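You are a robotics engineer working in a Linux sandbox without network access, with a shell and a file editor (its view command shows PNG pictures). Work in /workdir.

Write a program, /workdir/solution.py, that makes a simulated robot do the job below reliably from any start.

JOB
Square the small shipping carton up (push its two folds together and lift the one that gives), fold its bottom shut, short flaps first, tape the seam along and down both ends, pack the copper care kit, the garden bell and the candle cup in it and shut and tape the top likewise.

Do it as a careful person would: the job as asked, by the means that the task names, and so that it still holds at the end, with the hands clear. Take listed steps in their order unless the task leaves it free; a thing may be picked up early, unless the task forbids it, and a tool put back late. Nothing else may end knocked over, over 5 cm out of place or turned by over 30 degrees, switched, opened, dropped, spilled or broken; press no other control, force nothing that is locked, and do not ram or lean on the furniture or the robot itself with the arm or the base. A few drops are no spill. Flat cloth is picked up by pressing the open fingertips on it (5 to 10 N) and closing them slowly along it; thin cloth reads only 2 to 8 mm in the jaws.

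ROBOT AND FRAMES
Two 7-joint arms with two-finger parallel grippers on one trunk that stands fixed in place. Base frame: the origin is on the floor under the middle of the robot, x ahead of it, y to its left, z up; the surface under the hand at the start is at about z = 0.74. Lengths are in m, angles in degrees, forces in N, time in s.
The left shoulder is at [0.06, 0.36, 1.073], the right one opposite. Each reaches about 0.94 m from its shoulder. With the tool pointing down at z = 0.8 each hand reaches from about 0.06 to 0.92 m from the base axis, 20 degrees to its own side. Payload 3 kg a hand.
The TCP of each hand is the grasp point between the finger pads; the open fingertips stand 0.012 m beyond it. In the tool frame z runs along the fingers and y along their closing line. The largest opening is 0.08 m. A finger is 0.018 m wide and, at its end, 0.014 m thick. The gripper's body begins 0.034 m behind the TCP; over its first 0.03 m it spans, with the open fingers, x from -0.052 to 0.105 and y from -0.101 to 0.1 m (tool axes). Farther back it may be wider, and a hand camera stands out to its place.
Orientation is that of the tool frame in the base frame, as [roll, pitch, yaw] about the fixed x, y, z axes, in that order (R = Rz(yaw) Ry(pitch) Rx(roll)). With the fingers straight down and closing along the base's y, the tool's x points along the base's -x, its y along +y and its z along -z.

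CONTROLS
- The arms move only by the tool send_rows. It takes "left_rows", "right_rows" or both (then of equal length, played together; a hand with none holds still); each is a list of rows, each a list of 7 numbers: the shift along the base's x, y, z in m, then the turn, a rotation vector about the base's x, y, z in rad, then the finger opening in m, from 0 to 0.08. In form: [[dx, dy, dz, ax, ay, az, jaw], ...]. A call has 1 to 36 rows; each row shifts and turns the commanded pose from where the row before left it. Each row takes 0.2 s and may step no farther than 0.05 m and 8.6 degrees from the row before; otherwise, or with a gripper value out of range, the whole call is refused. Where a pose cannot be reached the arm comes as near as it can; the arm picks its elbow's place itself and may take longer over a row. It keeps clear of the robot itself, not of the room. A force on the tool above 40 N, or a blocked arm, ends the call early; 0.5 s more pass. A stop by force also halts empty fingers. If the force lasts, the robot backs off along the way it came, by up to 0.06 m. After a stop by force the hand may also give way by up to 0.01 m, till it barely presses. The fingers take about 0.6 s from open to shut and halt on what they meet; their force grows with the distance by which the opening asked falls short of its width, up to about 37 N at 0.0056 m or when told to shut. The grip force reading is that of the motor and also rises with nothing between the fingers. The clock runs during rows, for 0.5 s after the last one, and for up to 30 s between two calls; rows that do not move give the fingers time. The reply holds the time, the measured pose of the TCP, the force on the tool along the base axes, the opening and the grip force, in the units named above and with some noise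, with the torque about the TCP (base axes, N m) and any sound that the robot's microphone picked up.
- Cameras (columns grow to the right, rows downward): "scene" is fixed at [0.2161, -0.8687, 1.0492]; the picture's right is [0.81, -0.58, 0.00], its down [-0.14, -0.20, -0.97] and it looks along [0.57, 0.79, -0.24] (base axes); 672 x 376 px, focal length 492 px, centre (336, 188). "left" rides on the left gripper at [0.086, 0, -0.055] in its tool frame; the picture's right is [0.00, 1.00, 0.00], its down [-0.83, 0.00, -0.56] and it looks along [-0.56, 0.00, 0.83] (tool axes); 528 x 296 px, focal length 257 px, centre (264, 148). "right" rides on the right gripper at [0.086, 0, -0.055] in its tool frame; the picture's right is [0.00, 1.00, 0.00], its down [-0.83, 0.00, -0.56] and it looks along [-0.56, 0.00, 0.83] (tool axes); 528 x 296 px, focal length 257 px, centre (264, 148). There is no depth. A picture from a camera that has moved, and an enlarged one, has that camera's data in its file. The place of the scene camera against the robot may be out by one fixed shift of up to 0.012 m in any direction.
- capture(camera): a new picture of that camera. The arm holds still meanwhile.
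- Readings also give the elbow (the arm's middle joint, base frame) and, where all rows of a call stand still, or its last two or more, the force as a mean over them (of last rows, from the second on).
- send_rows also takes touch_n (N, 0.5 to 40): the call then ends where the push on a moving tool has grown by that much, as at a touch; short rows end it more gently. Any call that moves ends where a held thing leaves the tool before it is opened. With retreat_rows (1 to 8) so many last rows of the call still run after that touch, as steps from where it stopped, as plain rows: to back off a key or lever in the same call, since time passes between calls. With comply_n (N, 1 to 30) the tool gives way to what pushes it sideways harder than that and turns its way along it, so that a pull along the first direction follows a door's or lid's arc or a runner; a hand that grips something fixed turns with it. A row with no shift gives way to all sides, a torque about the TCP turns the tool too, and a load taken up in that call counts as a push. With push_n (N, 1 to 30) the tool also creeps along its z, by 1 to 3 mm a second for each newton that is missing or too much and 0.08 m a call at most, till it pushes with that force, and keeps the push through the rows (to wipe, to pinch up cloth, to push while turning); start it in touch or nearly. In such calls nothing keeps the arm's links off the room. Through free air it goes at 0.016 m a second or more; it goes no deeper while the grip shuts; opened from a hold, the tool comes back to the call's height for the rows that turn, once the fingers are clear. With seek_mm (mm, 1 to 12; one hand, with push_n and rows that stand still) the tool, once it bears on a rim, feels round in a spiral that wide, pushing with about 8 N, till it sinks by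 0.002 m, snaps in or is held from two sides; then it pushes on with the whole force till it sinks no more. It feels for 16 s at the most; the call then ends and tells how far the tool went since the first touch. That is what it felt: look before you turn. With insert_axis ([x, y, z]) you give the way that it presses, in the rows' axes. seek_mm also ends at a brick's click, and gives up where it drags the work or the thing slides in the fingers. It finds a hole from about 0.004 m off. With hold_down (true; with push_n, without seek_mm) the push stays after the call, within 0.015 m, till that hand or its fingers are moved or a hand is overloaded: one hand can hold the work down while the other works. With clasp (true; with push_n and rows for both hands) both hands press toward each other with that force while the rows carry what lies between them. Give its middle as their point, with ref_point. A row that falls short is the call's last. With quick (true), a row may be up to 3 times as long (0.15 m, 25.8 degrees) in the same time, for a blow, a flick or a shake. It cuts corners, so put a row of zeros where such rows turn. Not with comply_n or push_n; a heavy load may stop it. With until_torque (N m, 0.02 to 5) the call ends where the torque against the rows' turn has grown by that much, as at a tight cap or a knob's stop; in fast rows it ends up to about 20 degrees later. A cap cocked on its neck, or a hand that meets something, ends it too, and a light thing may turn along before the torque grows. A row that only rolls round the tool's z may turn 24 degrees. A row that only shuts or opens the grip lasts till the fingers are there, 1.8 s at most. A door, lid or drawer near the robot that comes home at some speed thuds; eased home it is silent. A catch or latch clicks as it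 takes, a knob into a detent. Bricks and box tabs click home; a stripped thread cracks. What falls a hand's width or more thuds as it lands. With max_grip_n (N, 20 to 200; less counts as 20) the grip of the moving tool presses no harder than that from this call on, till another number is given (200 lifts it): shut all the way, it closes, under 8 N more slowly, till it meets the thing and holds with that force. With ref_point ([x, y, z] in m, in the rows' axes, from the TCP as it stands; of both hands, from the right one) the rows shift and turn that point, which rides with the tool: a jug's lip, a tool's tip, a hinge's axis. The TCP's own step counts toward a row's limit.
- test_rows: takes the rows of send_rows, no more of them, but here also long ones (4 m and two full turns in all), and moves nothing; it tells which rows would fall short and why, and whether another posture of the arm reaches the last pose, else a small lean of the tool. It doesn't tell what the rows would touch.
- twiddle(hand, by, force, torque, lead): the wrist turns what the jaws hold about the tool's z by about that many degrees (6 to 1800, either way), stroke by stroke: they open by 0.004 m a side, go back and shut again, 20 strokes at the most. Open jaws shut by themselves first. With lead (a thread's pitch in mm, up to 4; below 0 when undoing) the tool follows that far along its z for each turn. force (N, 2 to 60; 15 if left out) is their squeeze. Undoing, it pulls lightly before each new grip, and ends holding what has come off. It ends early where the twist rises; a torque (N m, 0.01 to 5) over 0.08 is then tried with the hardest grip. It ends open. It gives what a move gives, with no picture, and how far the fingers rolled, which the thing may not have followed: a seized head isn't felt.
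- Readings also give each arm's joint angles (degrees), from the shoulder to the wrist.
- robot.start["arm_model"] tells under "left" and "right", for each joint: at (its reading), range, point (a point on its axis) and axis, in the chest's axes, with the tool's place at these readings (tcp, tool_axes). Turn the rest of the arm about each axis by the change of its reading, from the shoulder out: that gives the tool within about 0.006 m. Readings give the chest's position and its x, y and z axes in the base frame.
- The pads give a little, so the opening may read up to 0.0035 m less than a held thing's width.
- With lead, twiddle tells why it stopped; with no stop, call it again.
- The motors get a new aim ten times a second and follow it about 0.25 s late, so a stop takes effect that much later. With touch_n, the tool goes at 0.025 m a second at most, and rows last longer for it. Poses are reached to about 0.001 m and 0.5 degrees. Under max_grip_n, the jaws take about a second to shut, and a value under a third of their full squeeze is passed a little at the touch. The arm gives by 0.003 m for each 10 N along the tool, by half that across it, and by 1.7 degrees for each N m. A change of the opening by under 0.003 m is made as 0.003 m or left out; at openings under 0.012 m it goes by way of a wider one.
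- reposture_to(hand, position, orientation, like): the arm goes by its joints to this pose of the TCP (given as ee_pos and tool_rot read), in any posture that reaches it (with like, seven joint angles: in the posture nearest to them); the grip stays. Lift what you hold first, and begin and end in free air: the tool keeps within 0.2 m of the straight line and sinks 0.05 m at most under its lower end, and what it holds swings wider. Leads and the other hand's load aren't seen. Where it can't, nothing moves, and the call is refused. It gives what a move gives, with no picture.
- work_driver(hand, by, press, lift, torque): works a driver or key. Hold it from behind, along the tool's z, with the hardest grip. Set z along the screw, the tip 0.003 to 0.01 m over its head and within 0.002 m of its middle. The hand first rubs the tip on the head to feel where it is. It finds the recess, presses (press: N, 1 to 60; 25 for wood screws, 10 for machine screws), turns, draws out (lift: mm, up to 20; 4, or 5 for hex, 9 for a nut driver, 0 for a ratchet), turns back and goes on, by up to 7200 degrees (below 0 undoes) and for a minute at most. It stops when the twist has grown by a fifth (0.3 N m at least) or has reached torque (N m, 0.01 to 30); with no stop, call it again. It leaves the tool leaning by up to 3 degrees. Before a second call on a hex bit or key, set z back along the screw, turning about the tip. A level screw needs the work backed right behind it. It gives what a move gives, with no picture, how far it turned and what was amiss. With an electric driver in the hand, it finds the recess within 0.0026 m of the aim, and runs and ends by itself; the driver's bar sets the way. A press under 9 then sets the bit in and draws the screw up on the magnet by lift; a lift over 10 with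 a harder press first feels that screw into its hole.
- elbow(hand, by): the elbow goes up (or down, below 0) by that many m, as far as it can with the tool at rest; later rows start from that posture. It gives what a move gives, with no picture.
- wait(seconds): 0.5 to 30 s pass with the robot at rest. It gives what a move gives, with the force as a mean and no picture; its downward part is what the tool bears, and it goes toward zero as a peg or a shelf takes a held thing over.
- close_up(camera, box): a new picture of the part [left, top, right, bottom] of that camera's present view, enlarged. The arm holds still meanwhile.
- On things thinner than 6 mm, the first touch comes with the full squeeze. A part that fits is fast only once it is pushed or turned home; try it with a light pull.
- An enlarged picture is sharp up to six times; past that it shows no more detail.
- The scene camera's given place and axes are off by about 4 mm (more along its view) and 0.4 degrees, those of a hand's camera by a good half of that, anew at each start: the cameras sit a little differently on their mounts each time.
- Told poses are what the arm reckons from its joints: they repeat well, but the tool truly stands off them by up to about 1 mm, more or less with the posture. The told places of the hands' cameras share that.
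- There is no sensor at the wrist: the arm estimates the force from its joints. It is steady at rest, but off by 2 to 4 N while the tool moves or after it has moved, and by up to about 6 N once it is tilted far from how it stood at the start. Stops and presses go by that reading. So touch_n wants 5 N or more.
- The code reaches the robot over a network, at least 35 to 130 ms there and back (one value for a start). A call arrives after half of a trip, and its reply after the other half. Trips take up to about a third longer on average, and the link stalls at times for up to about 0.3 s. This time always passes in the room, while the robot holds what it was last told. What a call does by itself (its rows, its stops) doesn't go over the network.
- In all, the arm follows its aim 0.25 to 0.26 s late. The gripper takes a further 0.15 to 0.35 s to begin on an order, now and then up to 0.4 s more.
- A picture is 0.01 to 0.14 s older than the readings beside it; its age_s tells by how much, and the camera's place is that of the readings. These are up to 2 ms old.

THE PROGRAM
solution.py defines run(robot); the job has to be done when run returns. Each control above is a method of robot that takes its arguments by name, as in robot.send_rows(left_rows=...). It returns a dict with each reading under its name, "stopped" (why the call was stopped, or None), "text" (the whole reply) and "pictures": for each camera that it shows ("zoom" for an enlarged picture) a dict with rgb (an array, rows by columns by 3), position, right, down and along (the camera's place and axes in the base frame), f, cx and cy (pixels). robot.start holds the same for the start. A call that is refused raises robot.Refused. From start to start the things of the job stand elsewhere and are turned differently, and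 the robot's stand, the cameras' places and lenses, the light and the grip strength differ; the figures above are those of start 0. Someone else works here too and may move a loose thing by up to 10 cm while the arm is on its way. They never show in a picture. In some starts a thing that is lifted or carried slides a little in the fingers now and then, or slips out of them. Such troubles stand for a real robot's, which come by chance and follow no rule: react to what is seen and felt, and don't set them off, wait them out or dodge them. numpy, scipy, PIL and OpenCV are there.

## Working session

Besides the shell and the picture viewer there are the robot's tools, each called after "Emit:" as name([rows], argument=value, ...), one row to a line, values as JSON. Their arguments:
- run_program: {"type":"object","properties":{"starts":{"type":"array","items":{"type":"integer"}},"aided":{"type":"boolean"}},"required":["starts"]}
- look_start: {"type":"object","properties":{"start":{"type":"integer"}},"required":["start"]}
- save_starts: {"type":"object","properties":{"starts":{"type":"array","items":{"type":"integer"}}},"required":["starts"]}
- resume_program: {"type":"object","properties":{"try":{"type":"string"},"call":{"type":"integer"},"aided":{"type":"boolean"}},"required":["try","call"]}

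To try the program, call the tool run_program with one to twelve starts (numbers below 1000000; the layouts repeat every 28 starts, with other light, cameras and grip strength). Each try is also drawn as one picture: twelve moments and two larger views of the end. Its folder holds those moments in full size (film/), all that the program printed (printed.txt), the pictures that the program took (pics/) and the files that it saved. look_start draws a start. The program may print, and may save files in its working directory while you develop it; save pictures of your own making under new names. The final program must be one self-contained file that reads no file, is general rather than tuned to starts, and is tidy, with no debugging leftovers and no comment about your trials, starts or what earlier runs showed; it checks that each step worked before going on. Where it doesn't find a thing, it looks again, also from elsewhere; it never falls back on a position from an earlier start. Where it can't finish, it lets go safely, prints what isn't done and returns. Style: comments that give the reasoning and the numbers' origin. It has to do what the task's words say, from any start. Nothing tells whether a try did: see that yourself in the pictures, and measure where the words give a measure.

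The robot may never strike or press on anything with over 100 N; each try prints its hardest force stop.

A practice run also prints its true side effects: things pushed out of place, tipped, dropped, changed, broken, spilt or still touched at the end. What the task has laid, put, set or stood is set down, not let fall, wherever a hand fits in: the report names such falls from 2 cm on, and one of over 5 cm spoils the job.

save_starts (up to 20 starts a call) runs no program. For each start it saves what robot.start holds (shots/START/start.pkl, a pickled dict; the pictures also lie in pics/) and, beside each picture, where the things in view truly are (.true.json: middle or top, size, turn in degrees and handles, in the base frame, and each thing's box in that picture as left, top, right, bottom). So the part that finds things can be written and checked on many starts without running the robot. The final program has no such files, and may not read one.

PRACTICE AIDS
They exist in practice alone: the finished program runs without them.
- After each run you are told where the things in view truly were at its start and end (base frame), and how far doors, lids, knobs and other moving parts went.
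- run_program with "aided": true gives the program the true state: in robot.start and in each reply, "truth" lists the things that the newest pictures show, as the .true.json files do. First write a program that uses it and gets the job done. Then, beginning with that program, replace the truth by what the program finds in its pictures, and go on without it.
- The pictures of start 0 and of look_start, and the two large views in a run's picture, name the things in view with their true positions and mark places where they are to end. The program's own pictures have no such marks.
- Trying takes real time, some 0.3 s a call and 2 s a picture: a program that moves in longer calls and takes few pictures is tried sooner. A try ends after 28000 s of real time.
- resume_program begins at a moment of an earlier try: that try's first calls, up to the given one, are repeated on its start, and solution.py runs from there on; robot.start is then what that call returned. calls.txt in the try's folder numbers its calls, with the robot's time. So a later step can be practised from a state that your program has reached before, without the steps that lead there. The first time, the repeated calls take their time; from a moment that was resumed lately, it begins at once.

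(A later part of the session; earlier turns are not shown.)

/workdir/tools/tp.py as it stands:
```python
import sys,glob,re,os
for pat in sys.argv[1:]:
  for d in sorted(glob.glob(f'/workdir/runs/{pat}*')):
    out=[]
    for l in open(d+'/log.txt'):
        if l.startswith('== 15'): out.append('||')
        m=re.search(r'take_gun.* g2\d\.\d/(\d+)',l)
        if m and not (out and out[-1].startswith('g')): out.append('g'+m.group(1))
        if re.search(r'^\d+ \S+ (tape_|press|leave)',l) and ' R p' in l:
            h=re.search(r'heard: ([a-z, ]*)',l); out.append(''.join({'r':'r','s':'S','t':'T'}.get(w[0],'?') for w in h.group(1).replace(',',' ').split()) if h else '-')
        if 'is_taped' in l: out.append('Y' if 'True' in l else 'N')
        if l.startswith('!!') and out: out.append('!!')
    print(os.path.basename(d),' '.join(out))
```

```bash
cd /workdir; sed -n 1,380p src/e_2_job.py
```

```text
# ---------------------------------------------------------------------------------------
# The job
# ---------------------------------------------------------------------------------------
class Job:
    """Each step raises Trouble if a check fails, and can be begun again after recover()."""

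    def __init__(self, robot):
        self.arms = Arms(robot)
        self.eyes = Eyes(robot, self.arms)
        self.left_edge = None   # of the table (y)
        self.box = None         # as last seen
        self.gun_home = None    # where the gun lay when it was taken, until it is back there
        self.goods = {}         # those that are still on the table
        self.held = {}          # by hand: the name of what it holds, and the pose it took it in
        self.squaring_y = WORK[1]
        self.calibrated = False

    def steps(self):
        return [
            ("find the things", self.survey),
            ("move the goods aside", self.park_goods),
            ("square the carton up", self.square_up),
            ("stand it up", self.stand_up),
            ("fold the bottom's short flaps", self.fold_short_flaps),
            ("fold the bottom's long flaps", self.fold_long_flaps),
            ("tape the bottom", self.seal),
            ("turn the box over", self.turn_over),
            ("spread the top's long flaps", self.spread_long_flaps),
            ("pack the care kit", lambda: self.pack("kit")),
            ("pack the bell", lambda: self.pack("bell")),
            ("pack the cup", lambda: self.pack("cup")),
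            ("raise the top's long flaps", self.raise_long_flaps),
            ("fold the top's short flaps", self.fold_short_flaps),
            ("fold the top's long flaps", self.fold_long_flaps),
            ("tape the top", self.seal),
            ("put the tape gun back", self.tidy_gun),
        ]

    def attempt(self, name, step):
        """Returns whether the step could be done. If not, the hands are left clear."""
        for tries in range(5):
            try:
                if self.holds("left") or self.holds("right"):
                    raise Trouble("a hand is not empty")
                if tries and self.box is not None:
                    self.look_at_box()
                step()
                return True
            except Trouble as trouble:
                print(f"Trying to {name}: {trouble}")
                self.recover()
        return False

    def recover(self):
        """Put back what the hands hold and bring them to rest, as far as that goes."""
        for action, hand in ((self.back_off, "right"), (self.back_off, "left"), (self.put_back, "left"),
                             (self.rest, "left"), (self.put_back, "right"), (self.rest, "right")):
            for _ in range(2):
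                try:
                    action(hand)
                    break
                except Trouble as trouble:
                    print(f"Getting clear: {trouble}")

    def holds(self, hand):
        """The gun's handle, the thinnest thing that is carried, reads 22 mm."""
        if not 0.015 < self.arms.gap(hand) < 0.065:
            self.held.pop(hand, None)
        return hand in self.held

    def put_back(self, hand):
        if self.holds(hand):
            name, (p, R, _) = self.held[hand]
            if name == "gun":
                return self.put_gun_back()
            self.rise_and_fly(**{hand: Pose(at_height(p, 1.0), R)})
            self.set_down(hand, Pose(p, R))

    def back_off(self, hand):
        arms = self.arms
        p, R, jaw = arms.pose(hand)
        if not self.holds(hand):
            if jaw < 0.045:
                arms.grip(hand, 0.05)
            p = p - 0.025 * at_height(R[:, 2], 0)      # fingers that point at a wall leave it
        arms.move(speed=0.1, **{hand: [Pose(p), Pose(at_height(p, max(p[2], OVER_ALL)))]})

    # ----- helpers ---------------------------------------------------------------------
    def rise_and_fly(self, height=OVER_ALL, **goals):
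        """First straight up, then to the goals. A hand that holds something stays shut."""
        ways = {}
        for hand, goal in goals.items():
            p = self.arms.aim[hand].p
            ways[hand] = [Pose(at_height(p, max(p[2], height))), goal._replace(jaw=None if self.holds(hand) else OPEN)]
        self.arms.fly(**ways)

    def rest(self, *hands):
        hands = hands or HANDS
        self.rise_and_fly(**{hand: REST[hand] for hand in hands})
        for hand in hands:
            if not self.holds(hand):
                self.arms.take_posture(hand, REST_JOINTS[hand])

    def both(self, pose_of, steps, speed, touch=None):
        """Move the hands in mirror image through pose_of(hand, *step) for each step."""
        ways = {hand: [pose_of(hand, *step) for step in steps] for hand in HANDS}
        return self.arms.move(speed=speed, turn=25, touch=touch, **ways)

    def approach(self, pose_of, steps):
        """Fly both hands to the box, and make sure that it is still there."""
        self.arms.fly(**{hand: [pose_of(hand, *step) for step in steps] for hand in HANDS})
        self.confirm_box()

    # ----- looking ---------------------------------------------------------------------
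    def confirm_box(self):
        if self.eyes.has_moved(self.eyes.shoot(*HANDS), self.box):
            raise Trouble("the carton is not where it was")

    def search(self, find, *hands, height=OVER_ALL):
        """Look from one lookout after the other until find(views) succeeds."""
        for index in range(len(LOOKOUTS["left"])):
            self.rise_and_fly(height, **{hand: LOOKOUTS[hand][index] for hand in hands})
            try:
                return find(self.eyes.shoot(*hands))
            except Trouble as trouble:
                last = trouble
        raise last

    def look_at_box(self, expected=None):
        """From the resting poses, or else from the lookouts. The carton should be as
        expected, but may still be as it was."""
        def find(views):
            if expected is None and self.box.is_flat:
                return self.eyes.find_flat(views)
            return self.eyes.find_box(views, [self.box] if expected is None else [expected, self.box])

        try:
            self.box = find(self.eyes.shoot(*HANDS))
        except Trouble:
            self.box = self.search(find, *HANDS)
            self.rest()
        return self.box

    def survey(self):
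        def find_flat(views):
            self.left_edge = self.left_edge or self.eyes.find_left_edge(views[0])
            return self.eyes.find_flat(views)

        self.box = self.search(find_flat, *HANDS, height=0)
        gun = self.search(self.eyes.find_gun, "right")
        self.look_at_goods(SIZE)
        # While squaring, the right camera is low and reaches 0.385 m to the right of the
        # lower long wall's middle; it has to stay clear of the gun's roll.
        self.squaring_y = max(WORK[1] - 0.01, gun.place(ROLL_AT)[1] + ROLL_RADIUS + 0.385)

    def look_at_goods(self, names):
        missing = list(names)

        def find(views):
            for name in list(missing):
                try:
                    self.goods[name] = self.eyes.find_good(name, views, self.box)
                    missing.remove(name)
                except Trouble:
                    pass
            if missing:
                raise Trouble(f"the {missing[0]} is not in sight")

        self.search(find, "left")

    # ----- goods -----------------------------------------------------------------------
    def obstacles(self, name):
        others = [good for good in self.goods.values() if good.name != name]
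        if self.box.is_flat:
            return others
        return others + [Obstacle(self.box.centre, self.box.yaw, (0.23, 2 * (HALF_SHORT + FLAP), 0.19), False)]

    def packing_grasp(self, good):
        """The pose in which a good can be taken for packing as it stands, or None."""
        how = packing(good)
        for pose, _, _ in grasps("left", good, how.ahead, how.up, [how.lean], self.obstacles(good.name)):
            if strain("left", pose) < 0.9:
                return pose
        return None

    def strip_start(self):
        """Turning the box over, the left camera comes down to 26 mm over the table up to
        0.245 m to the left of the box's middle. The goods wait beyond that."""
        return max(self.squaring_y, WORK[1]) + 0.255

    def is_parked(self, good):
        return footprint(good)[:, 1].min() > self.strip_start() - 0.008 and self.packing_grasp(good) is not None

    def parking_places(self, good):
        """Free places in the strip, the best first."""
        half = good.size[0] / 2
        first = self.strip_start() + half
        rated = []
        for x in SLOTS.values():
            for y in np.arange(first, max(self.left_edge - half - 0.015, first) + 0.001, 0.015):
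                place = good._replace(centre=vec(x, y, TABLE), yaw=-90.0)
                room = room_around(place, self.obstacles(good.name))
                if room > 0.025 and self.packing_grasp(place):
                    cost = abs(x - SLOTS[good.name]) + 0.5 * abs(y - first - 0.02) + 10 * (0.05 - room)
                    rated.append((cost, place))
        return [place for _, place in sorted(rated, key=lambda entry: entry[0])]

    def nearer_places(self, good):
        """Free places beside the carton that the left hand reaches well, the nearest first."""
        obstacles = self.obstacles(good.name) + [Obstacle(self.box.centre, self.box.yaw, (0.38, 0.27, 0.02), False)]
        places = [good._replace(centre=vec(x, y, TABLE), yaw=-90.0)
                  for x in np.arange(0.6, 0.79, 0.02) for y in np.arange(0.0, self.left_edge - 0.06, 0.02)]
        free = [place for place in places if room_around(place, obstacles) > 0.03 and
                np.linalg.norm(outward("left", place.centre)) < NEAR - 0.01]
        return sorted(free, key=lambda place: np.linalg.norm(place.centre - good.centre))[:20]

    def take(self, hand, good, grasp):
        """Close a hand on a good, after a look from above and one from beside it."""
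        arms = self.arms
        arms.fly(**{hand: Pose(grasp.p + 0.1 * EZ, grasp.R, OPEN)})
        seen = self.goods[good.name] = self.eyes.find_good(good.name, self.eyes.shoot(hand), self.box)
        turn = 0.0 if good.round else wrap(seen.yaw - good.yaw, 180)
        if np.linalg.norm(seen.centre - good.centre) > 0.02 or abs(turn) > 15:
            raise Trouble(f"the {good.name} is not where it was")
        grasp = Pose(seen.centre + rot(EZ, turn) @ (grasp.p - good.centre), rot(EZ, turn) @ grasp.R)
        arms.move(speed=0.1, **{hand: Pose(grasp.p + 0.05 * EZ, grasp.R)})
        if arms.move(touch=12, **{hand: grasp}):
            raise Trouble(f"a finger came down on the {good.name}")
        if self.eyes.shoot(hand)[0].share(seen.shape(), GOOD_COLOUR[good.name]) < 0.5:
            raise Trouble(f"the {good.name} is not between the fingers")
        arms.grip(hand, 0.0)
        self.held[hand] = good.name, grasp
        if not self.holds(hand):
            raise Trouble(f"the fingers missed the {good.name}")

    def set_down(self, hand, goal, jaw=OPEN):
        """Lower a hand's load and let go. If it has slid in the fingers, it lands early."""
        self.arms.move(speed=0.07, **{hand: Pose(goal.p + 0.025 * EZ, goal.R)})
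        self.arms.move(touch=7, **{hand: Pose(goal.p + 0.0005 * EZ)})
        self.arms.grip(hand, jaw)
        self.held.pop(hand, None)

    def transfer(self, hand, good, places):
        """Bring a good to one of the places. Returns whether there was a way to."""
        arms = self.arms
        for grasp, goal in islice(transfers(hand, good, places, self.obstacles(good.name)), 40):
            # 0.07 m lifts its foot over the other goods.
            way = [Pose(p + up * EZ, R) for (p, R, _), heights in
                   ((grasp, (0.1, 0, 0.07)), (goal, (0.07, 0, 0.1))) for up in heights]
            if arms.can_fly(hand, way):
                self.take(hand, good, grasp)
                arms.move(speed=0.08, **{hand: arms.shifted(hand, 0.07 * EZ)})
                arms.fly(speed=0.15, **{hand: way[3]})
                self.set_down(hand, goal)
                return True
        return False

    def drag(self, hand, good):
        """Press on a good and draw it 7 cm nearer. Returns whether there was a way to."""
        out = azimuth(outward(hand, good.centre))
        for swerve in (0, 30, -30, 60, -60):
            goal = good._replace(centre=good.centre - 0.07 * heading(out + swerve))
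            # The arm gives by 3 mm for 10 N.
            way = [tip_pose(place.centre + (good.size[2] + up) * EZ, leaning(out, 45), 0.01, TIP_FAR_SIDE)
                   for place, up in ((good, 0.08), (good, 0.012), (good, -0.0025), (goal, -0.0025), (goal, 0.08))]
            if room_around(goal, self.obstacles(good.name)) > 0.015 and self.arms.can_fly(hand, way):
                self.arms.fly(**{hand: way[:2]})
                self.arms.move(speed=0.02, **{hand: way[2:4]})
                self.arms.move(speed=0.1, **{hand: way[4]})
                return True
        return False

    def park(self, waiting):
        """Make one move toward parking these goods, by the first means that works."""
        far = [good for good in waiting if np.linalg.norm(outward("left", good.centre)) > NEAR]
        between_slots = [good for good in self.goods.values()
                         if min(abs(good.centre[0] - x) for x in SLOTS.values()) > 0.012]
        if (any(self.transfer("left", good, self.parking_places(good)) for good in waiting) or
                any(self.transfer("left", good, self.nearer_places(good)) for good in far)):
            return
        if far:
            self.rise_and_fly(left=LEFT_ASIDE)
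            if any(self.transfer("right", good, self.nearer_places(good)) for good in far):
                return self.rest("right")
        # Only the kit is flat enough to be dragged without tipping.
        for hand in HANDS:
            if any(self.drag(hand, good) for good in far if good.name == "kit"):
                return self.rest(hand)
        if not any(self.transfer("left", good, self.parking_places(good)) for good in between_slots):
            raise Trouble("there is no way to move the goods aside")

    def park_goods(self):
        for _ in range(9):
            self.look_at_goods(self.goods)
            waiting = [good for good in self.goods.values() if not self.is_parked(good)]
            if not waiting:
                return
            self.park(sorted(waiting, key=lambda good: -good.size[2]))
        raise Trouble("the goods are still in the way")

    def pack(self, name):
        arms, box = self.arms, self.box
        try:
            self.look_at_goods([name])
        except Trouble:
            # It may have slipped out over the box.
            arms.fly(left=view_pose(box.point(0, 0, 0), -60, 5, 0.32))
            if not self.eyes.is_in_box(name, *self.eyes.shoot("left"), box):
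                raise
            del self.goods[name]
            return
        if self.packing_grasp(self.goods[name]) is None:
            self.park_goods()
        good = self.goods[name]
        how = packing(good)
        self.take("left", good, self.packing_grasp(good))
        goal = Pose(box.centre + how.across * box.across + how.height * EZ, leaning(box.yaw - 90, how.box_lean))
        above = Pose(at_height(goal.p, 1.0), goal.R)
        arms.move(left=Pose(at_height(arms.aim["left"].p, 1.0)), speed=0.1)
        arms.fly(left=above, speed=0.15)
        self.confirm_box()
        self.set_down("left", goal, 0.07)
        arms.move(left=above, speed=0.1)
        if not self.eyes.is_in_box(name, *self.eyes.shoot("left"), box):
            raise Trouble(f"the {name} is not seen in the box")
        del self.goods[name]

    # ----- the flat carton -------------------------------------------------------------
    def slide_flat(self):
        """Slide the carton under the open right fingers to where it is squared."""
        arms = self.arms
        goal = vec(WORK[0], self.squaring_y - 0.075, TABLE)
        for _ in range(6):
            self.rise_and_fly(0.9, right=view_pose(self.box.centre, 0, 22, 0.42))
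            flat = self.box = self.eyes.find_flat(self.eyes.shoot("right"))
            turn = wrap(90 - flat.yaw)
            if np.linalg.norm(goal - flat.centre) < 0.012 and abs(turn) < 4:
                return
            turn = np.clip(turn, -60, 60)

            def pose(t, up):
                p = flat.centre + t * (goal - flat.centre) + up * EZ
                return tip_pose(p, leaning(180 + (t - 0.5) * turn), OPEN, TIP_MIDDLE)

            arms.fly(right=[pose(0, 0.12), pose(0, 0.025)])
            # The carton is 12 mm thick; 5 mm less gives about 12 N.
            arms.move(right=pose(0, 0.007), speed=0.03)
            arms.move(right=pose(1, 0.007), speed=0.08, turn=20)
            arms.move(right=pose(1, 0.1))
            self.box = flat._replace(centre=goal, yaw=flat.yaw + turn)
        raise Trouble("the flat carton does not slide into place")

    def calibrate(self):
        """Three views for each camera, from different sides and distances."""
        views = self.eyes.shoot(*HANDS)
        for hand in HANDS:
            target = self.box.centre + (0.06 * EY if hand == "left" else 0)
            for turn, slant, distance in ((10, 28, 0.30), (-100, 32, 0.36)):
                self.arms.fly(**{hand: view_pose(target, turn * SIDE[hand], slant, distance)})
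                views += self.eyes.shoot(hand)
            self.rest(hand)
        self.box = self.eyes.calibrate(views, self.box)
        self.calibrated = True

    def square_up(self):
        if self.box.is_flat:
            self.slide_flat()
            self.rest()
            if self.calibrated:
                self.look_at_box()
            else:
                self.calibrate()
        if abs(self.box.shear) > 15:
            self.push_folds()
        if abs(self.box.shear) > 15:
            raise Trouble("the carton does not stay square")

    def push_folds(self):
```

```bash
cd /workdir; sed -n 380,742p src/e_2_job.py
```

```text
    def push_folds(self):
        """Push the folds together. The right one gives: it is led up and over in an arc."""
        arms, box = self.arms, self.box
        opened = 90 + box.shear
        middle = box.centre + 0.075 * cos(opened) * box.along       # of the lower long wall

        def tip(hand, out, up, lean=5, edge=TIP_FAR_SIDE):
            R = leaning(box.yaw if hand == "left" else box.yaw + 180, -lean)
            return tip_pose(middle + SIDE[hand] * out * box.along + up * EZ, R, 0.05, edge)

        def arc(angle, more, rise=0.0):
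            """The right fold swings on a short wall, 0.15 m, round the lower wall's edge."""
            radius, angle = 0.15 + more, max(angle, opened + 0.4)
            return tip("right", 0.11 + radius * cos(angle), BOARD + radius * sin(angle) + rise)

        arms.fly(left=tip("left", 0.125, 0.08), right=arc(0, 0.015, 0.07))
        self.confirm_box()
        # The left fold lies on the table, the right one 8 mm higher. 8 mm of squeeze on
        # each side gives the friction that lifts it.
        arms.move(left=tip("left", 0.119, 0.009), right=arc(0, 0.009, 0.007), speed=0.08)
        arms.move(left=tip("left", 0.119, 0.0019), right=arc(0, 0.009), speed=0.012)
        arms.move(left=tip("left", 0.102, 0.0019), right=arc(0, -0.008), speed=0.02)
        arms.move(left=[tip("left", out, 0.0019) for out in (0.102, 0.102, 0.106, 0.110, 0.114)],
                  right=[arc(*s) for s in ((5.5, -0.008), (10.5, -0.006), (15.5, -0.003), (20.5, -0.001), (30, 0))],
                  speed=0.04)
        self.box = box._replace(centre=middle - 0.05 * box.along, shear=-45.0)     # should it stop here
        # The left short wall comes up too; the left hand leans away from it.
        arms.move(left=tip("left", 0.121, 0.0025, 33, TIP_CAMERA_SIDE), speed=0.03)
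        arms.move(right=[arc(*s) for s in ((45, -0.001), (60, -0.002), (75, -0.003), (90, -0.006), (97, -0.01))],
                  speed=0.08)
        arms.move(left=[tip("left", *s, TIP_CAMERA_SIDE) for s in ((0.15, 0.03, 33), (0.2, 0.12, 33), (0.27, 0.27, 20))],
                  speed=0.1)
        # Folded card springs back by some 40 degrees, so it is held that far past square.
        arms.move(right=[arc(110, -0.006), arc(126, -0.006)], speed=0.1)
        arms.wait(20)
        arms.move(right=[arc(110, -0.003), arc(90, 0), arc(70, 0.02), arc(70, 0.1)], speed=0.12)
        self.rest()
        self.look_at_box(Box("lying", middle + 0.03 * box.along, box.yaw, -5.0))

    # ----- moving the box --------------------------------------------------------------
    def turn_between_hands(self, start, axis, half, goal, steps):
        """Clasp two opposite walls with the open fingertips and roll the box about the
        line between them (azimuth `axis`), carrying the middle of that line from `start`
        to `goal` and the line itself onto y. Steps are (roll, tilt, height), where tilt
        raises the wrists over the line."""
        def pose(hand, step, gap, rise=0.0):
            roll, tilt, height = steps[step]
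            share = np.clip((step % len(steps) - 1) / (len(steps) - 3), 0, 1)
            yaw = axis + share * wrap(90 - axis)
            R = rot(heading(yaw), roll) @ leaning(yaw if hand == "left" else yaw + 180, tilt - 90)
            out = SIDE[hand] * (half + gap + 0.009 * abs(sin(tilt)))
            p = start + share * (goal - start) + out * heading(yaw) + (height + rise) * EZ
            return tip_pose(p, R, 0.05, TIP_MIDDLE)

        squeeze = -0.0035      # about 8 N, which the walls bear
        self.approach(pose, [(0, 0.05, 0.2), (0, 0.03, 0.06)])
        self.both(pose, [(0, 0.015)], 0.1)
        self.both(pose, [(0, squeeze)], 0.02)
        self.both(pose, [(step, squeeze) for step in range(1, len(steps) - 1)], 0.1)
        self.both(pose, [(-1, squeeze)], 0.04)
        self.both(pose, [(-1, 0.015)], 0.03)
        self.both(pose, [(-1, 0.025, 0.05), (-1, 0.06, 0.2)], 0.2)
        self.rest()

    def stand_up(self):
        """Stand the tube on its far end, so that the bottom flaps point up."""
        box = self.box
        if box.stance == "lying":
            up = 0.10                                   # keeps the hands' bars over the goods
            over_middle = up - (HALF_SHORT + BOARD / 2)
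            start = box.centre + over_middle * np.tan(np.radians(box.shear)) * box.along
            # The corners are 0.164 m from the line between the hands.
            heights = ((0, up), (0, 0.14), (22, 0.175), (45, 0.18), (68, 0.175), (90, 0.155), (90, 0.1315))
            self.turn_between_hands(start, box.yaw, HALF_LONG + BOARD / 2, WORK + over_middle * EX,
                                    [(roll - 38, 35, height) for roll, height in heights])
            if self.look_at_box(Box("inverted", WORK, 90.0)).stance == "lying":
                raise Trouble("the tube is still lying")

    def turn_over(self):
        """Roll the box over onto its taped bottom. The hands start tilted up and, being
        upside down by then, end tilted the other way."""
        box = self.box
        steps = [(0, 35, 0.093), (0, 35, 0.13), (20, 25, 0.17), (45, 14, 0.19), (90, 0, 0.2),
                 (135, -14, 0.19), (160, -22, 0.17), (180, -28, 0.13), (180, -28, 0.098)]
        # The box has the same outline either way up; the tape tells which it is.
        if self.tape_on_top(box._replace(stance="inverted")):
            self.turn_between_hands(box.centre, box.yaw + 90, HALF_SHORT + BOARD / 2, WORK, steps)
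        self.look_at_box(Box("upright", WORK, 0.0, -box.shear))
        unturned = self.box._replace(stance="inverted", flaps=(90.0,) * 4)
        if self.tape_on_top(unturned):
            self.box = unturned
            raise Trouble("the box has not turned over")

    def tape_on_top(self, box):
        band = [np.array([box.point(x, y, 0) for x in (-0.1, 0.1) for y in (-0.012, 0.012)])]
        # The shaded inside of the open box is of a like hue, but only in patches.
        return min(view.share(band, "orange") for view in self.eyes.shoot(*HANDS)) > 0.7

    def swivel(self, yaw):
        """Bring the standing box to the work place at `yaw` (0 or 90), holding it by the
        long flap on its right or far side."""
        arms = self.arms
        for _ in range(3):
            box = self.box
            turn, lean = wrap(yaw - box.yaw), np.clip(box.flaps[3], -25, 25)
            if abs(turn) < 5 and np.linalg.norm(box.centre - WORK) < 0.018:
                return

            def pose(t, rise=0.0, jaw=None):
                now = box._replace(centre=box.centre + t * (WORK - box.centre), yaw=box.yaw + t * turn)
                # The flap stays as the fingers hold it; it is left leaning out, so that the
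                # short flaps can swing past it.
                angle = lean + min(1.0, 3 * t) * (-6 - lean)
                p = now.point(0, -HALF_SHORT + 0.062 * sin(angle), 0.062 * cos(angle) + rise)
                return Pose(p, rot(now.along, -angle) @ leaning(now.yaw + 180), jaw)

            arms.fly(right=pose(0, 0.06, 0.05))
            self.confirm_box()
            arms.move(right=pose(0), speed=0.08)
            if not 0.001 < arms.grip("right", 0.0) < 0.01:
                raise Trouble("the fingers missed the long flap")
            self.box = box._replace(yaw=box.yaw + turn / 2)       # should it stop on the way
            arms.move(right=[pose(t) for t in np.arange(1, 7) / 6], speed=0.1, turn=25)
            arms.grip("right", 0.04)
            arms.move(right=pose(1, 0.06))
            self.rest("right")
            self.look_at_box(box._replace(centre=WORK, yaw=yaw, flaps=(*box.flaps[:3], -6.0)))
        raise Trouble("the box does not follow its flap")

    # ----- flaps -----------------------------------------------------------------------
    def fold_short_flaps(self):
        """With the seam along y, each hand pushes a short flap in and down with one finger
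        and then draws it toward its wall. Bent to 160 degrees it springs back to about level."""
        def pose(hand, inside, up):
            # `inside`: the pad of the inner finger from the wall. The hands are moved a
            # little away from their cameras, which must clear the near long flap.
            along = SIDE[hand] * (HALF_LONG - BOARD / 2 - inside + OPEN / 2)
            return tip_pose(self.box.point(along, 0.012, up - BOARD), leaning(self.box.yaw + 90), OPEN, TIP_MIDDLE)

        self.swivel(90)
        for hold in (5, 15, 25):
            self.approach(pose, [(-0.035, 0.13)])
            self.both(pose, [(-0.035, 0.055)], 0.1)
            self.both(pose, [(0, 0.055), (0.02, 0.04), (0.02, 0), (0.019, -0.036)], 0.06)
            self.both(pose, [(0.011, -0.036)], 0.03)
            self.arms.wait(hold)
            self.both(pose, [(0.02, -0.036), (0.02, 0.0), (0.01, 0.06), (0.0, 0.13)], 0.06)
            self.rest()
            box = self.look_at_box(self.box._replace(flaps=(95.0, 95.0, *self.box.flaps[2:])))
            # Under 87 degrees they would catch the long flaps.
            if min(box.flaps[:2]) > 60 and min(self.eyes.short_flap_angles(self.eyes.views, box)) > 87:
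                return
        raise Trouble("the short flaps do not stay down")

    def at_long_flap(self, hand, inside, up, lean=45):
        """With the seam along x: both fingertips of a hand `inside` the long wall on its
        side and `up` from the hinge, the hand leaning in from outside."""
        point = self.box.point(0, SIDE[hand] * (FLAP - inside), up)
        return tip_pose(point, leaning(self.box.yaw + 90 * SIDE[hand], -lean), 0.06)

    def with_long_flaps(self, angle):
        return self.box._replace(flaps=(*self.box.flaps[:2], angle, angle))

    def spread_long_flaps(self):
        """Bend the long flaps out to 120 degrees; they stay at about 60, out of the hand's way."""
        def pose(hand, inside, up):
            return self.at_long_flap(hand, inside, up, 25)

        self.approach(pose, [(0, 0.13)])
        self.both(pose, [(0.013, 0.087), (0.026, 0.054)], 0.1)
        self.both(pose, [(-0.02, 0.052), (-0.045, 0.03), (-0.053, 0.002), (-0.046, -0.026)], 0.08)
        self.both(pose, [(-0.05, 0.002), (-0.04, 0.037), (-0.02, 0.062), (-0.02, 0.12)], 0.1)
        self.rest()
        if max(self.look_at_box(self.with_long_flaps(-60.0)).flaps[2:]) > -45:
            raise Trouble("the long flaps do not stay spread")

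    def raise_long_flaps(self):
        """Push the spread flaps 43 degrees past upright. They spring back to lean in a little,
        into the short flaps' way, so they are then nudged out to 20 degrees."""
        pose = self.at_long_flap
        self.rest()
        if min(self.look_at_box().flaps[2:]) < -25:
            self.approach(pose, [(-0.1, 0.12)])
            self.both(pose, [(-0.1, 0.03, 50), (-0.085, 0.005, 60)], 0.15)
            self.both(pose, [(-0.05, 0.012, 60), (-0.03, 0.03, 60), (-0.005, 0.05, 50), (0.025, 0.04), (0.029, 0.037)], 0.08)
            self.both(pose, [(0.01, 0.05), (-0.03, 0.06), (-0.04, 0.11, 35)], 0.1)
            self.box = self.with_long_flaps(7.0)
        self.approach(pose, [(0.008, 0.12, 25)])
        self.both(pose, [(0.021, 0.087, 25), (0.034, 0.054, 25), (-0.003, 0.054, 25)], 0.08)
        self.both(pose, [(0.025, 0.06, 25), (0.008, 0.13, 25)], 0.08)
        self.rest()
        if not all(-25 < angle < 1 for angle in self.look_at_box(self.with_long_flaps(-8.0)).flaps[2:]):
            raise Trouble("the long flaps do not stand up")

    def fold_long_flaps(self):
        """Fold both long flaps flat at once, so that the light box does not tip. After
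        10 s they spring back to about 45 degrees, where one hand can cover both."""
        pose = self.at_long_flap
        if self.box.flaps[3] < 25:
            self.swivel(0)
        self.approach(pose, [(-0.06, 0.12)])
        self.both(pose, [(-0.045, 0.05)], 0.1)
        if self.both(pose, [(-0.005, 0.05), (0.025, 0.04), (0.045, 0.02)], 0.05, touch=15):
            raise Trouble("something is in the long flaps' way")
        self.both(pose, [(0.05, 0.003), (0.05, 0.0)], 0.025)
        self.arms.wait(10)
        self.both(pose, [(0.045, 0.025), (0.01, 0.05), (-0.03, 0.09)], 0.06)
        self.rest()
        if min(self.look_at_box(self.with_long_flaps(45.0)).flaps[2:]) < 33:
            raise Trouble("the long flaps spring back too far")

    # ----- tape ------------------------------------------------------------------------
    def seal(self):
        box = self.box
        if self.tape_on_top(box) and self.is_sealed():      # by an earlier attempt
            return
        # The far wall is near the end of the right arm's reach.
        if box.centre[0] > WORK[0] + 0.008 or np.linalg.norm(box.centre - WORK) > 0.03 or abs(box.yaw) > 6:
            low = box.hinge - 0.04
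            self.turn_between_hands(box.centre, box.yaw + 90, HALF_SHORT + BOARD / 2, WORK,
                                    [(0, 35, low + rise) for rise in (0, 0.012, 0.012, 0.001)])
            self.look_at_box()
        self.hold_seam()
        self.take_gun()
        self.tape()
        self.put_gun_back()
        self.rest()
        self.look_at_box(self.box)
        if not self.is_sealed():
            raise Trouble("the strip does not reach from wall to wall")

    def is_sealed(self):
        """Each hand looks at one end. To get behind the far wall, the right one turns its
        camera outward and looks back between its fingers."""
        box = self.box
        for hand, end, pose in (("left", -1, view_pose(box.point(-0.08, 0, 0), -10, 45, 0.34)),
                                ("right", 1, Pose(box.point(0.13, -0.02, 0.09), leaning(box.yaw, 22)))):
            self.arms.fly(**{hand: [Pose(pose.p + 0.05 * EZ, pose.R), pose]})
            taped = self.eyes.is_taped(*self.eyes.shoot(hand), box, end)
            self.rest(hand)
            if not taped:
                return False
        return True

    def hold_seam(self):
        """The left hand holds both long flaps down near their near end, a finger on each."""
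        def pose(up, jaw):
            return tip_pose(self.box.point(-0.08, 0, up), leaning(self.box.yaw + 180, -30), jaw)

        self.arms.fly(left=pose(0.1, OPEN))
        self.confirm_box()
        self.arms.move(left=[pose(0.03, OPEN), pose(0.012, 0.07)], speed=0.05)
        self.arms.move(left=[pose(0.003, 0.06), pose(-0.008, 0.06)], speed=0.012)
        self.box = self.with_long_flaps(90.0)
        self.confirm_box()

    def take_gun(self):
        arms = self.arms

        def grasp(up):
            return Pose(gun.place(GUN_GRIP.p) + up * EZ, gun.R @ GUN_GRIP.R, 0.05)

        gun = self.search(self.eyes.find_gun, "right")
        arms.fly(right=grasp(0.1))
        gun = self.eyes.find_gun(self.eyes.shoot("right"))
        arms.move(right=[grasp(0.1), grasp(0.04)], speed=0.12)
        if arms.move(right=grasp(0), touch=12):
            raise Trouble("a finger came down on the gun")
        arms.grip("right", 0.0)
        if not 0.018 < arms.gap("right") < 0.026 or np.abs(self.eyes.find_slide()[:2]).max() > 0.008:
            raise Trouble("the fingers missed the gun's handle")
        self.held["right"] = "gun", grasp(0)
        self.gun_home = self.gun_home or gun
        way = gun_way(gun, GUN_GRIP, 0.05)
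        arms.move(right=way[0], speed=0.06)
        arms.fly(right=way[1:])

    def put_gun_back(self):
        arms, home = self.arms, self.gun_home
        try:
            grip, clearance = slid_grip(self.eyes.find_slide()), 0.05
        except Trouble:
            grip, clearance = slid_grip((0.05, 0, 0)), 0.12       # somewhere along the handle
        goal = Pose(home.place(grip.p), home.R @ grip.R)
        arms.fly(right=gun_way(home, grip, clearance)[::-1])
        self.set_down("right", goal, 0.05)
        arms.move(right=Pose(goal.p + 0.15 * EZ))
        gun = self.search(self.eyes.find_gun, "right")
        if np.linalg.norm(gun.place(ROLL_AT) - home.place(ROLL_AT)) < 0.025 and gun.R[:, 0] @ home.R[:, 0] > cos(15):
            self.gun_home = None

    def tidy_gun(self):
        """Needed only if the gun has slipped or slid on its way back."""
        if self.gun_home:
            self.take_gun()
            self.put_gun_back()
            self.rest("right")
        if self.gun_home:
            raise Trouble("the gun does not lie where it lay")

    def tape(self):
        """Run the roller up the far wall, along the seam and down the near wall."""
        roller = Roller(self.arms, self.eyes, self.box)
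        roller.come_beside()
        self.arms.heard = ""
        try:
            self.tape_far_wall(roller)
            self.tape_seam(roller)
            self.tape_near_wall(roller)
        finally:
            roller.leave()

    @staticmethod
    def tape_far_wall(roller):
        """The roller meets the wall at 0.126 m, and the gun gives by 2 mm for each newton.
        The tape sticks from 4 N on, which is about all that a weak grip can bring. So the
        gun leans over the box as far as its side plate allows, and its weight helps."""
        roller.roll((0.134, -0.051, 8), speed=0.1)
        if roller.follow_slide():
            roller.roll((0.134, -0.051, 8))
        roller.roll((0.111, -0.051, 5), speed=0.03)
        # The push has to keep growing, for jaws that were prised open do not spring back.
        roller.roll((0.098, -0.004, 8), speed=0.05)
        # The roller is lifted over the edge, where it would catch; the tape bridges the gap.
        roller.roll((0.108, 0.006, 8), (0.108, 0.016, 4))
        roller.follow_slide()

    def tape_seam(self, roller):
        arms, box = self.arms, self.box
        roller.roll((0.102, 0.015))
        if not roller.press((0.1, 0.006), EZ):
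            raise Trouble("the roller does not bear on the flaps as it should")
        if "snap" in arms.heard:
            raise Trouble("the tape has torn at the far edge")
        roller.roll((0.02, 0.006))
        # The tape now holds the far half, and the left hand moves out of the gun's lane.
        beside = leaning(box.yaw + 90, -40)
        arms.move(left=arms.shifted("left", vec(-0.03, 0, 0.05)))
        arms.fly(left=[arms.shifted("left", 0.1 * EY), tip_pose(box.point(0.02, 0.06, 0.035), beside, 0.06)])
        arms.move(left=tip_pose(box.point(0.02, 0.06, 0.008), beside), speed=0.05)
        arms.move(left=tip_pose(box.point(0.02, 0.06, -0.0075), beside), speed=0.012)
        if roller.follow_slide():
            roller.roll((0.01, 0.006))
        roller.roll((-0.108, 0.006))

    def tape_near_wall(self, roller):
        # Round the edge the gun swings until it points at the wall, clear of the edge.
        roller.roll((-0.122, 0.007, 15), (-0.131, 0.0, 35), (-0.132, -0.01, 60), (-0.131, -0.016, 82))
        roller.follow_slide()
        roller.press((-0.118, -0.016, 82), -self.box.along)
        roller.roll((-0.117, -0.046, 82))
        # Backing off pulls the tape over the blade.
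        roller.roll((-0.135, -0.046, 70), (-0.15, -0.046, 45), (-0.2, -0.046, 25), speed=0.08)


def run(robot):
    job = Job(robot)
    steps = job.steps()
    for index, (name, step) in enumerate(steps):
        if not job.attempt(name, step):
            print("Not done: " + ", ".join(name for name, _ in steps[index:]) + ".")
            return
    print("The goods are packed and the carton is taped at both ends.")
```

```bash
cd /workdir; cat src/dev.py; cat tools/build.py; cat tools/lg.sh; cat vis/lib.py; python3 tools/tp.py 085
```

```text
# ======================= development only =======================
import pickle, base64, traceback, sys
np.set_printoptions(precision=4, suppress=True, linewidth=200)
LOG = open('log.txt', 'w')
def log(*a): print(*a, file=LOG, flush=True)
def fm(v, n=1): return '(' + ' '.join(f'{x:.{n}f}' for x in v) + ')'
class Spy:
    """counts calls, logs readings, keeps the truth"""
    def __init__(s, robot, n0):
        s.r = robot; s.start = robot.start; s.Refused = robot.Refused; s.n = n0; s.truth = {}; s.shots = []; s.step = ''; s.job = None; s.fresh = {}
    def __getattr__(s, name):
        f = getattr(s.r, name)
        def call(**kw):
            s.n += 1
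            r = f(**kw)
            fr = sys._getframe(1); who = []
            while fr:
                if (isinstance(fr.f_locals.get('self'), (Job, Roller)) or fr.f_code.co_name.startswith('tape_')) and fr.f_code.co_name not in ('roll', 'both', 'approach', 'rise_and_fly', 'search', 'confirm_box', 'find', 'attempt', '<lambda>'): who.append(f'{fr.f_code.co_name}:{fr.f_lineno}')
                fr = fr.f_back
            who = '<'.join(who[:2])
            for t in r.get('truth') or []:
                k = t['name'].replace('small shipping carton', 'c').strip(); s.truth[k] = t; s.fresh[k] = s.n
            if name in ('capture', 'close_up'):
                a = s.job.arms
                s.shots.append(dict(n=s.n, cam=kw['camera'], step=s.step, who=who, truth=r.get('truth'), poses={h: tuple(a.pose(h)) for h in HANDS}))
            elif 'left_ee_pos' in r:
                hs = [h for h in HANDS if h + '_rows' in kw or kw.get('hand') == h] or HANDS
                extra = [l for l in r['text'].split('\n') if not l.startswith(('left_', 'right_', 'chest', 'time', 'left joints', 'right joints', 'stops so far'))]
                if name != 'test_rows':
                    log(f"{s.n} [{r['time']:.0f}] {who}", *[f"{h[0].upper()} p{fm(r[h+'_ee_pos'],3)} F{fm(r[h+'_ft_force'],0)} {'T'+fm(r[h+'_torque'],2)+' ' if DEV.get('T') else ''}g{r[h+'_finger_gap']*1000:.1f}{'/%.0f' % r[h+'_grip_force'] if DEV.get('T') else ''} q{fm(r[h+'_joint angles'],0)}" for h in hs], ' | '.join(extra)[:300])
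            return r
        return call
NAMES = {'kit': 'copper care kit', 'bell': 'garden bell', 'cup': 'candle cup'}
def true_flat(T):
    t = T['c']; yaw = wrap(t['yaw'] + 180)
    return Box('lying', at_height(vec(*t['centre']) - 0.075 * heading(yaw), TABLE), yaw, FLAT_SHEAR)
def true_box(T, guess):
    F = vec(*T['c']['centre']); yaw = guess.yaw + wrap(T['c']['yaw'] - guess.yaw, 180)
    s = heading(yaw); n = EZ if guess.stance == 'lying' else heading(yaw + 90)
    toleft = -heading(T['c']['yaw'])
    W = {k: vec(*T[f'c {k} wall']['centre']) for k in ('left', 'right', 'back') if f'c {k} wall' in T}
    th = next((T[f'c {k} wall']['now'] if k != 'back' else 180 - T[f'c {k} wall']['now'] for k in W), 90.0)
    sg = np.sign(((next(iter(W.values())) if W else guess.centre + 0.07 * EZ) - F) @ n)
    lp = sg * n * sin(th) - toleft * cos(th)
    cs = [F + HALF_SHORT * lp] + [w + {'left': -HALF_LONG * toleft, 'right': HALF_LONG * toleft, 'back': -HALF_SHORT * lp}[k] for k, w in W.items()]
    c = np.mean(cs, 0); shear = np.degrees(np.arcsin(sg * lp @ s))
    end = 'top' if guess.stance == 'upright' else 'bottom'
    names = ['left', 'right'][::int(np.sign(toleft @ s))] + ['back', 'front'][::int(sg)]
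    return Box(guess.stance, at_height(c, TABLE), yaw, shear, tuple(T.get(f'c {w} {end} flap', {}).get('now', g) for w, g in zip(names, guess.flaps)))
def true_good(T, name):
    t = T[NAMES[name]]
    return Good(name, at_height(t['centre'], TABLE), t['yaw'] if name == 'kit' else 0.0)
def true_gun(T):
    t = T['red tape gun']; return Gun(vec(*t['handles'][0]), rot(EZ, t['yaw']))
def true_slide(job, T):
    t = T.get('red tape gun')
    if not t: return ''
    p, R, _ = job.arms.pose('right'); G = R @ GUN_GRIP.R.T; o = p - G @ GUN_GRIP.p
    H = G.T @ (vec(*t['handles'][0]) - o); C = G.T @ (vec(*t['centre']) - o)
    return ' true ' + fm((H[0] * 1000, (H[2] + (C[2] - H[2]) * 0.062 / (C[0] - H[0])) * 1000, np.degrees((H[2] - C[2]) / (C[0] - H[0]))))
def sbox(b): return f'{b.stance} {fm(b.centre[:2],4)} yaw {b.yaw:.1f} shear {b.shear:.1f} flaps {fm(b.flaps,0)}'
class TruthEyes: pass
def watch(job, spy):
    """log each vision result beside the truth"""
    E = job.eyes
    def recent(): return {k: t for k, t in spy.truth.items() if spy.n - spy.fresh[k] < 3}
    def diff(a, b): return f'err {fm((a.centre - b.centre)[:2] * 1000)} {wrap(a.yaw - b.yaw, 180):.1f}'
    def show(name, r, a):
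        T = recent(); met = f' met {getattr(E, "met", 0):.2f}'
        if name in ('find_flat', 'calibrate'): return sbox(r) + (' ' + diff(r, true_flat(T)) if 'c' in T else '') + (' mounts ' + ' '.join(fm(E.mount[h] * 1000) for h in HANDS) if name == 'calibrate' else '')
        if name == 'find_box':
            t = true_box(T, r) if 'c' in T else None
            return sbox(r) + met + (f' {diff(r, t)} true shear {t.shear:.1f} flaps {fm(t.flaps, 0)} tilt {T["c"]["tilt"]}' if t else '')
        if name == 'find_good': return f'{r.name} {fm(r.centre[:2], 4)} {r.yaw:.0f} {"TIPPED" * r.tipped}' + met + (f' {diff(r, true_good(T, r.name))} tilt {T[NAMES[r.name]]["tilt"]}' if NAMES[r.name] in T else '')
        if name == 'find_gun':
            t = true_gun(T) if 'red tape gun' in T else None
            return f'{fm(r.p[:2], 4)} {azimuth(r.R[:, 0]):.1f}' + met + (f' err {fm((r.place(GUN_GRIP.p) - t.place(GUN_GRIP.p)) * 1000)} {wrap(azimuth(r.R[:, 0]) - azimuth(t.R[:, 0])):.1f}' if t else '')
        if name == 'find_slide': return fm(r * (1000, 1000, 1)) + met + true_slide(job, T)
        return str(r)
    def wrapped(name):
        f = getattr(E, name)
        def call(*a):
            try: r = f(*a)
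            except Trouble as e: log('   >', name, 'TROUBLE', e, f'met {getattr(E, "met", 0):.2f}'); raise
            try: log('   >', name, show(name, r, a))
            except Exception as e: log('   >', name, r, repr(e))
            return r
        return call
    for name in ('find_left_edge', 'find_flat', 'calibrate', 'find_box', 'has_moved', 'short_flap_angles', 'is_taped', 'is_in_box', 'find_good', 'find_gun', 'find_slide'): setattr(E, name, wrapped(name))
    if DEV.get('weak'):
        tg = job.take_gun
        def take_gun():
            spy.send_rows(right_rows=[[0, 0, 0, 0, 0, 0, job.arms.aim['right'].jaw]], max_grip_n=20 if spy.step.startswith('6') else 200); tg()
        job.take_gun = take_gun
    rec = job.recover
    def recover():
        log('!! recover', traceback.format_exc().strip().split('\n')[-1]); rec()
        if DEV.get('once'): raise RuntimeError('once')
    job.recover = recover
def plain(v):
    if hasattr(v, '_fields'): return ('NT', type(v).__name__, [plain(x) for x in v])
    if isinstance(v, dict): return {k: plain(x) for k, x in v.items()}
    return v
def unplain(v):
    if isinstance(v, tuple) and len(v) == 3 and isinstance(v[0], str) and v[0] == 'NT': return globals()[v[1]](*[unplain(x) for x in v[2]])
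    if isinstance(v, dict): return {k: unplain(x) for k, x in v.items()}
    return v
def run(robot):
    st = pickle.loads(base64.b64decode(DEV['state'])) if DEV.get('state') else None
    spy = Spy(robot, st['n'] if st else 0); job = spy.job = Job(spy); states = {}; watch(job, spy)
    if st:
        job.__dict__.update(unplain(st['job'])); job.left_edge = job.left_edge or job.table[1]; job.eyes.mount = st['mount']; job.eyes.white = st['white']
        for h in HANDS: job.arms.aim[h] = job.arms.aim[h]._replace(jaw=st['jaw'][h])
    try:
        if DEV.get('exp'):
            spy.n = DEV.get('n', spy.n); i = -1; experiment(job, spy)
        for i, (name, step) in enumerate(job.steps()):
            if DEV.get('exp') or st and i < st['i']: continue
            states[i] = dict(i=i, n=spy.n, mount=dict(job.eyes.mount), white=dict(job.eyes.white), jaw={h: job.arms.aim[h].jaw for h in HANDS}, job=plain({k: v for k, v in job.__dict__.items() if k not in ('arms', 'eyes', 'recover', 'take_gun')}))
            if i >= DEV.get('stop', 99): break
            spy.step = f'{i} {name}'; log(f'== {i} {name} (call {spy.n})')
            if not job.attempt(name, step): raise RuntimeError('gave up')
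        print('ok', i, 'calls', spy.n)
    except Exception as e:
        print('FAILED', spy.step, 'call', spy.n, repr(e)[:150]); log(traceback.format_exc())
    pickle.dump(dict(states=states, shots=spy.shots, white=job.eyes.white, mount=job.eyes.mount), open('dev.pkl', 'wb'))
#!/usr/bin/env python3
"""build.py [truth] [stop=N] [from=RUN:STEP] [final]"""
import sys,glob,pickle,base64,os
os.chdir('/workdir'); a=sys.argv[1:]; DEV={}
for x in a:
    if x.startswith('stop='): DEV['stop']=int(x[5:])
    elif x.startswith('from='):
        r,i=x[5:].split(':'); d=glob.glob(f'runs/{r}*')[0]; st=pickle.load(open(d+'/dev.pkl','rb'))['states'][int(i)]
        DEV['state']=base64.b64encode(pickle.dumps(st)).decode(); print('resume',os.path.basename(d),'call',st['n'])
    elif x.startswith('exp='): EXP=open(x[4:]).read(); DEV['exp']=True
    elif '=' in x: DEV[x.split('=')[0]]=eval(x.split('=',1)[1])
    else: DEV[x]=True
s=''.join(open(f).read() for f in sorted(glob.glob('src/[a-y]_*.py')))
if not DEV.get('final'): s+=f'\nDEV={DEV!r}\n'+open('src/dev.py').read()
if DEV.get('exp'): s+=EXP
compile(s,'solution.py','exec'); open('solution.py','w').write(s)
#!/bin/bash
# log of a run: lg.sh [run-prefix] [from-regex] ; joints dropped unless Q=1
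cd /workdir; d=$(ls -d runs/${1:-}* | tail -1)
if [ -n "$2" ]; then sed -n "/$2/,\$p" $d/log.txt; else cat $d/log.txt; fi | if [ -z "$Q" ]; then sed -E 's/ q\([^)]*\)//g'; else cat; fi | sed -E 's/0\.([0-9]{3})/.\1/g' | cut -c1-260
import sys,glob,json,os,pickle,time
sys.path.insert(0,'/workdir/tools'); os.chdir('/workdir')
import ds
from PIL import Image
SRC=''.join(open(f).read() for f in sorted(glob.glob('/workdir/src/[a-y]_*.py')))
exec(SRC)
np.set_printoptions(precision=4,suppress=True,linewidth=200)
_d=open('/workdir/src/dev.py').read()
exec(_d[_d.index("NAMES = "):_d.index("class TruthEyes")])
def fm(v, n=1): return '(' + ' '.join(f'{x:.{n}f}' for x in v) + ')'
def tdict(*truths):
    return {t['name'].replace('small shipping carton','c').strip():t for T in truths for t in (T or [])}
def loadpic(f):
    m=json.load(open(f[:-4]+'.json')); m['rgb']=np.array(Image.open(f).convert('RGB')); return m
def proj(m,P):
    d=np.atleast_2d(P)-np.array(m['position']); z=d@np.array(m['along'])
    return np.stack([m['cx']+m['f']*(d@np.array(m['right']))/z, m['cy']+m['f']*(d@np.array(m['down']))/z],1)
def sheet(ims,out='v/a.png',cols=3,scale=1.0,labels=None):
    ims=[cv2.resize(i,None,fx=scale,fy=scale,interpolation=cv2.INTER_AREA if scale<1 else cv2.INTER_CUBIC) if scale!=1 else i.copy() for i in ims]
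    h=max(i.shape[0] for i in ims); w=max(i.shape[1] for i in ims); R=(len(ims)+cols-1)//cols
    M=np.zeros((h*R,w*cols,3),np.uint8)
    for k,i in enumerate(ims):
        if i.ndim==2: i=np.dstack([i]*3)
        i=np.ascontiguousarray(i)
        if labels: cv2.putText(i,str(labels[k]),(3,12),0,0.4,(255,255,0),1)
        M[(k//cols)*h:(k//cols)*h+i.shape[0],(k%cols)*w:(k%cols)*w+i.shape[1]]=i
    Image.fromarray(M).save(out)
def white_of(m):
    rgb=m['rgb']+4.0; xs,ys=np.meshgrid(np.arange(0.6,0.87,0.01),np.arange(-0.6,0.26,0.01)); p=proj(m,np.column_stack([xs.ravel(),ys.ravel(),np.full(xs.size,0.74)])).astype(int)
    p=p[(p[:,0]>=0)&(p[:,0]<528)&(p[:,1]>=0)&(p[:,1]<210)]; c=rgb[p[:,1],p[:,0]]; c=c[np.log(c[:,0]/c[:,2])<0.5]
    return np.median(c/c[:,1:2],0)*np.median(c[:,1])
class Run:
    def __init__(s,run,white=None):
        s.S={x['n']:x for x in ds.shots(run)}; s.mount={h:np.zeros(6) for h in HANDS}
        s.white=white or {h:white_of(ds.load(next(x for x in s.S.values() if x['cam']==h))) for h in HANDS if any(x['cam']==h for x in s.S.values())}
    def view(s,n):
        x=s.S[n]; h=x['cam']; return View(h,ds.load(x),Pose(*x['poses'][h]),s.white[h],s.mount[h])
    def views(s,*ns): return [s.view(n) for n in ns]
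    def T(s,*ns): return tdict(*[s.S[n]['truth'] for n in ns])
def overlay(v,shapes,k=2,crop=None,wire=False):
    im=cv2.resize(v.picture['rgb'],None,fx=k,fy=k,interpolation=cv2.INTER_CUBIC)
    P=lambda p:(int(round(((p[0]+0.5)*k-0.5)*16)),int(round(((p[1]+0.5)*k-0.5)*16)))
    allp=[]
    for colour,shape in shapes.items():
        e,b,sp,n=v.outline(shape)
        if not len(sp): continue
        o=v.edges(sp,n,colour,2); allp.append(sp)
        for p,x in zip(sp,o): cv2.circle(im,P(p),12,(0,255,0) if abs(x)<1.5 else (255,0,255),-1,cv2.LINE_AA,4)
        if wire:
            for part in shape: cv2.polylines(im,[np.array([P(p) for p in cv2.convexHull(v.project(part).astype(np.float32))[:,0]])],True,(0,255,255),1,cv2.LINE_AA,4)
    if crop is None:
        for c in cv2.findContours((cv2.resize(v.free,None,fx=k,fy=k)<0.5).astype(np.uint8),cv2.RETR_LIST,cv2.CHAIN_APPROX_SIMPLE)[0]: cv2.polylines(im,[c],True,(0,0,255),1)
    else:
        allp=allp or [v.project(np.vstack(next(iter(shapes.values()))))]
        a=np.vstack(allp); c=(a.min(0)+a.max(0))/2*k; w,h=crop; x=int(np.clip(c[0]-w/2,0,im.shape[1]-w)); y=int(np.clip(c[1]-h/2,0,im.shape[0]-h)); im=im[y:y+h,x:x+w]
    return im
def calibrated(run,src=None):
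    r=Run(src or run); ns=[n for n,s in r.S.items() if 'calibrate' in s['who'] and s['cam']!='scene']; t=true_flat(r.T(*ns))
    x,q=fit(r.views(*ns),lambda x:{'brown':t._replace(centre=vec(x[0],x[1],TABLE),yaw=x[2]).shape()},[*t.centre[:2],t.yaw]+[0]*12,[0.02,0.02,5]+([0.005]*3+[0.002,0.002,0.003])*2,lambda x:{'left':x[3:9],'right':x[9:15]})
    R=Run(run,r.white); R.mount={'left':x[3:9],'right':x[9:15]}; return R
def saved(run):
    d=glob.glob(f'/workdir/runs/{run}*')[0]; D=pickle.load(open(d+'/dev.pkl','rb')); r=Run(run,D['white']); r.mount=dict(D['mount']); return r
class FakeArms:
    def __init__(s,x): s.x=x
    def pose(s,h): return Pose(*s.x['poses'][h])
def eyes_at(r,n):
    E=Eyes(None,FakeArms(r.S[n])); E.shoot=lambda *h:[r.view(n)]; E.mount=r.mount; return E
085_start26 g20 - - r - - r rr rrr - - r r - S Y Y || g20 - - r rr - - r rr rrrr - - r rSr - S Y Y
085_start57 
085_start58 g42 - r r r - - rrr rrr - - r r - S Y Y || g41 - - r r - - - rr rrrr - - r r - S Y Y
085_start59 
085_start60 g32 - - r rr - - - rrr rrr - - r r - S Y Y || g32 - r rr - - - rr rrrr - - r r - S Y Y
085_start61 g44 - r rr - - - rrr rrr - - r r - S Y Y || g44 - r rr - - - rr rrrr - - r r - S Y Y
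085_start64 g31 - r r - - r rrr rrr - - r r - S Y Y || g31 - r rr - - - rr rrrr - - r - r - S Y Y
085_start65 g44 - r r - - - - rrr rrr - - r r - S Y Y || g44 - r r - - - rr r rrr - - r r - S Y Y
085_start66 g21 - r r - - r rrr rrr - - r r - S Y Y || g21 - - r r r - - rr rrrr - - r rSr - S Y Y
085_start67 g22 - r r r - - rrr rrr - - r r - S Y Y || g22 - r r r - - rr r rrr - - r rSr - S Y Y
085_start68 g23 - r r - - r rrr rrr - - r r - S Y Y || g23 - r r - - r rr rrrr - - r rSr - S Y Y
085_start70 g20 - r r - - r rrr - rrr - - r r - S Y Y || g20 - - - r - - r rr rrrr - - r rSr - S Y Y
```

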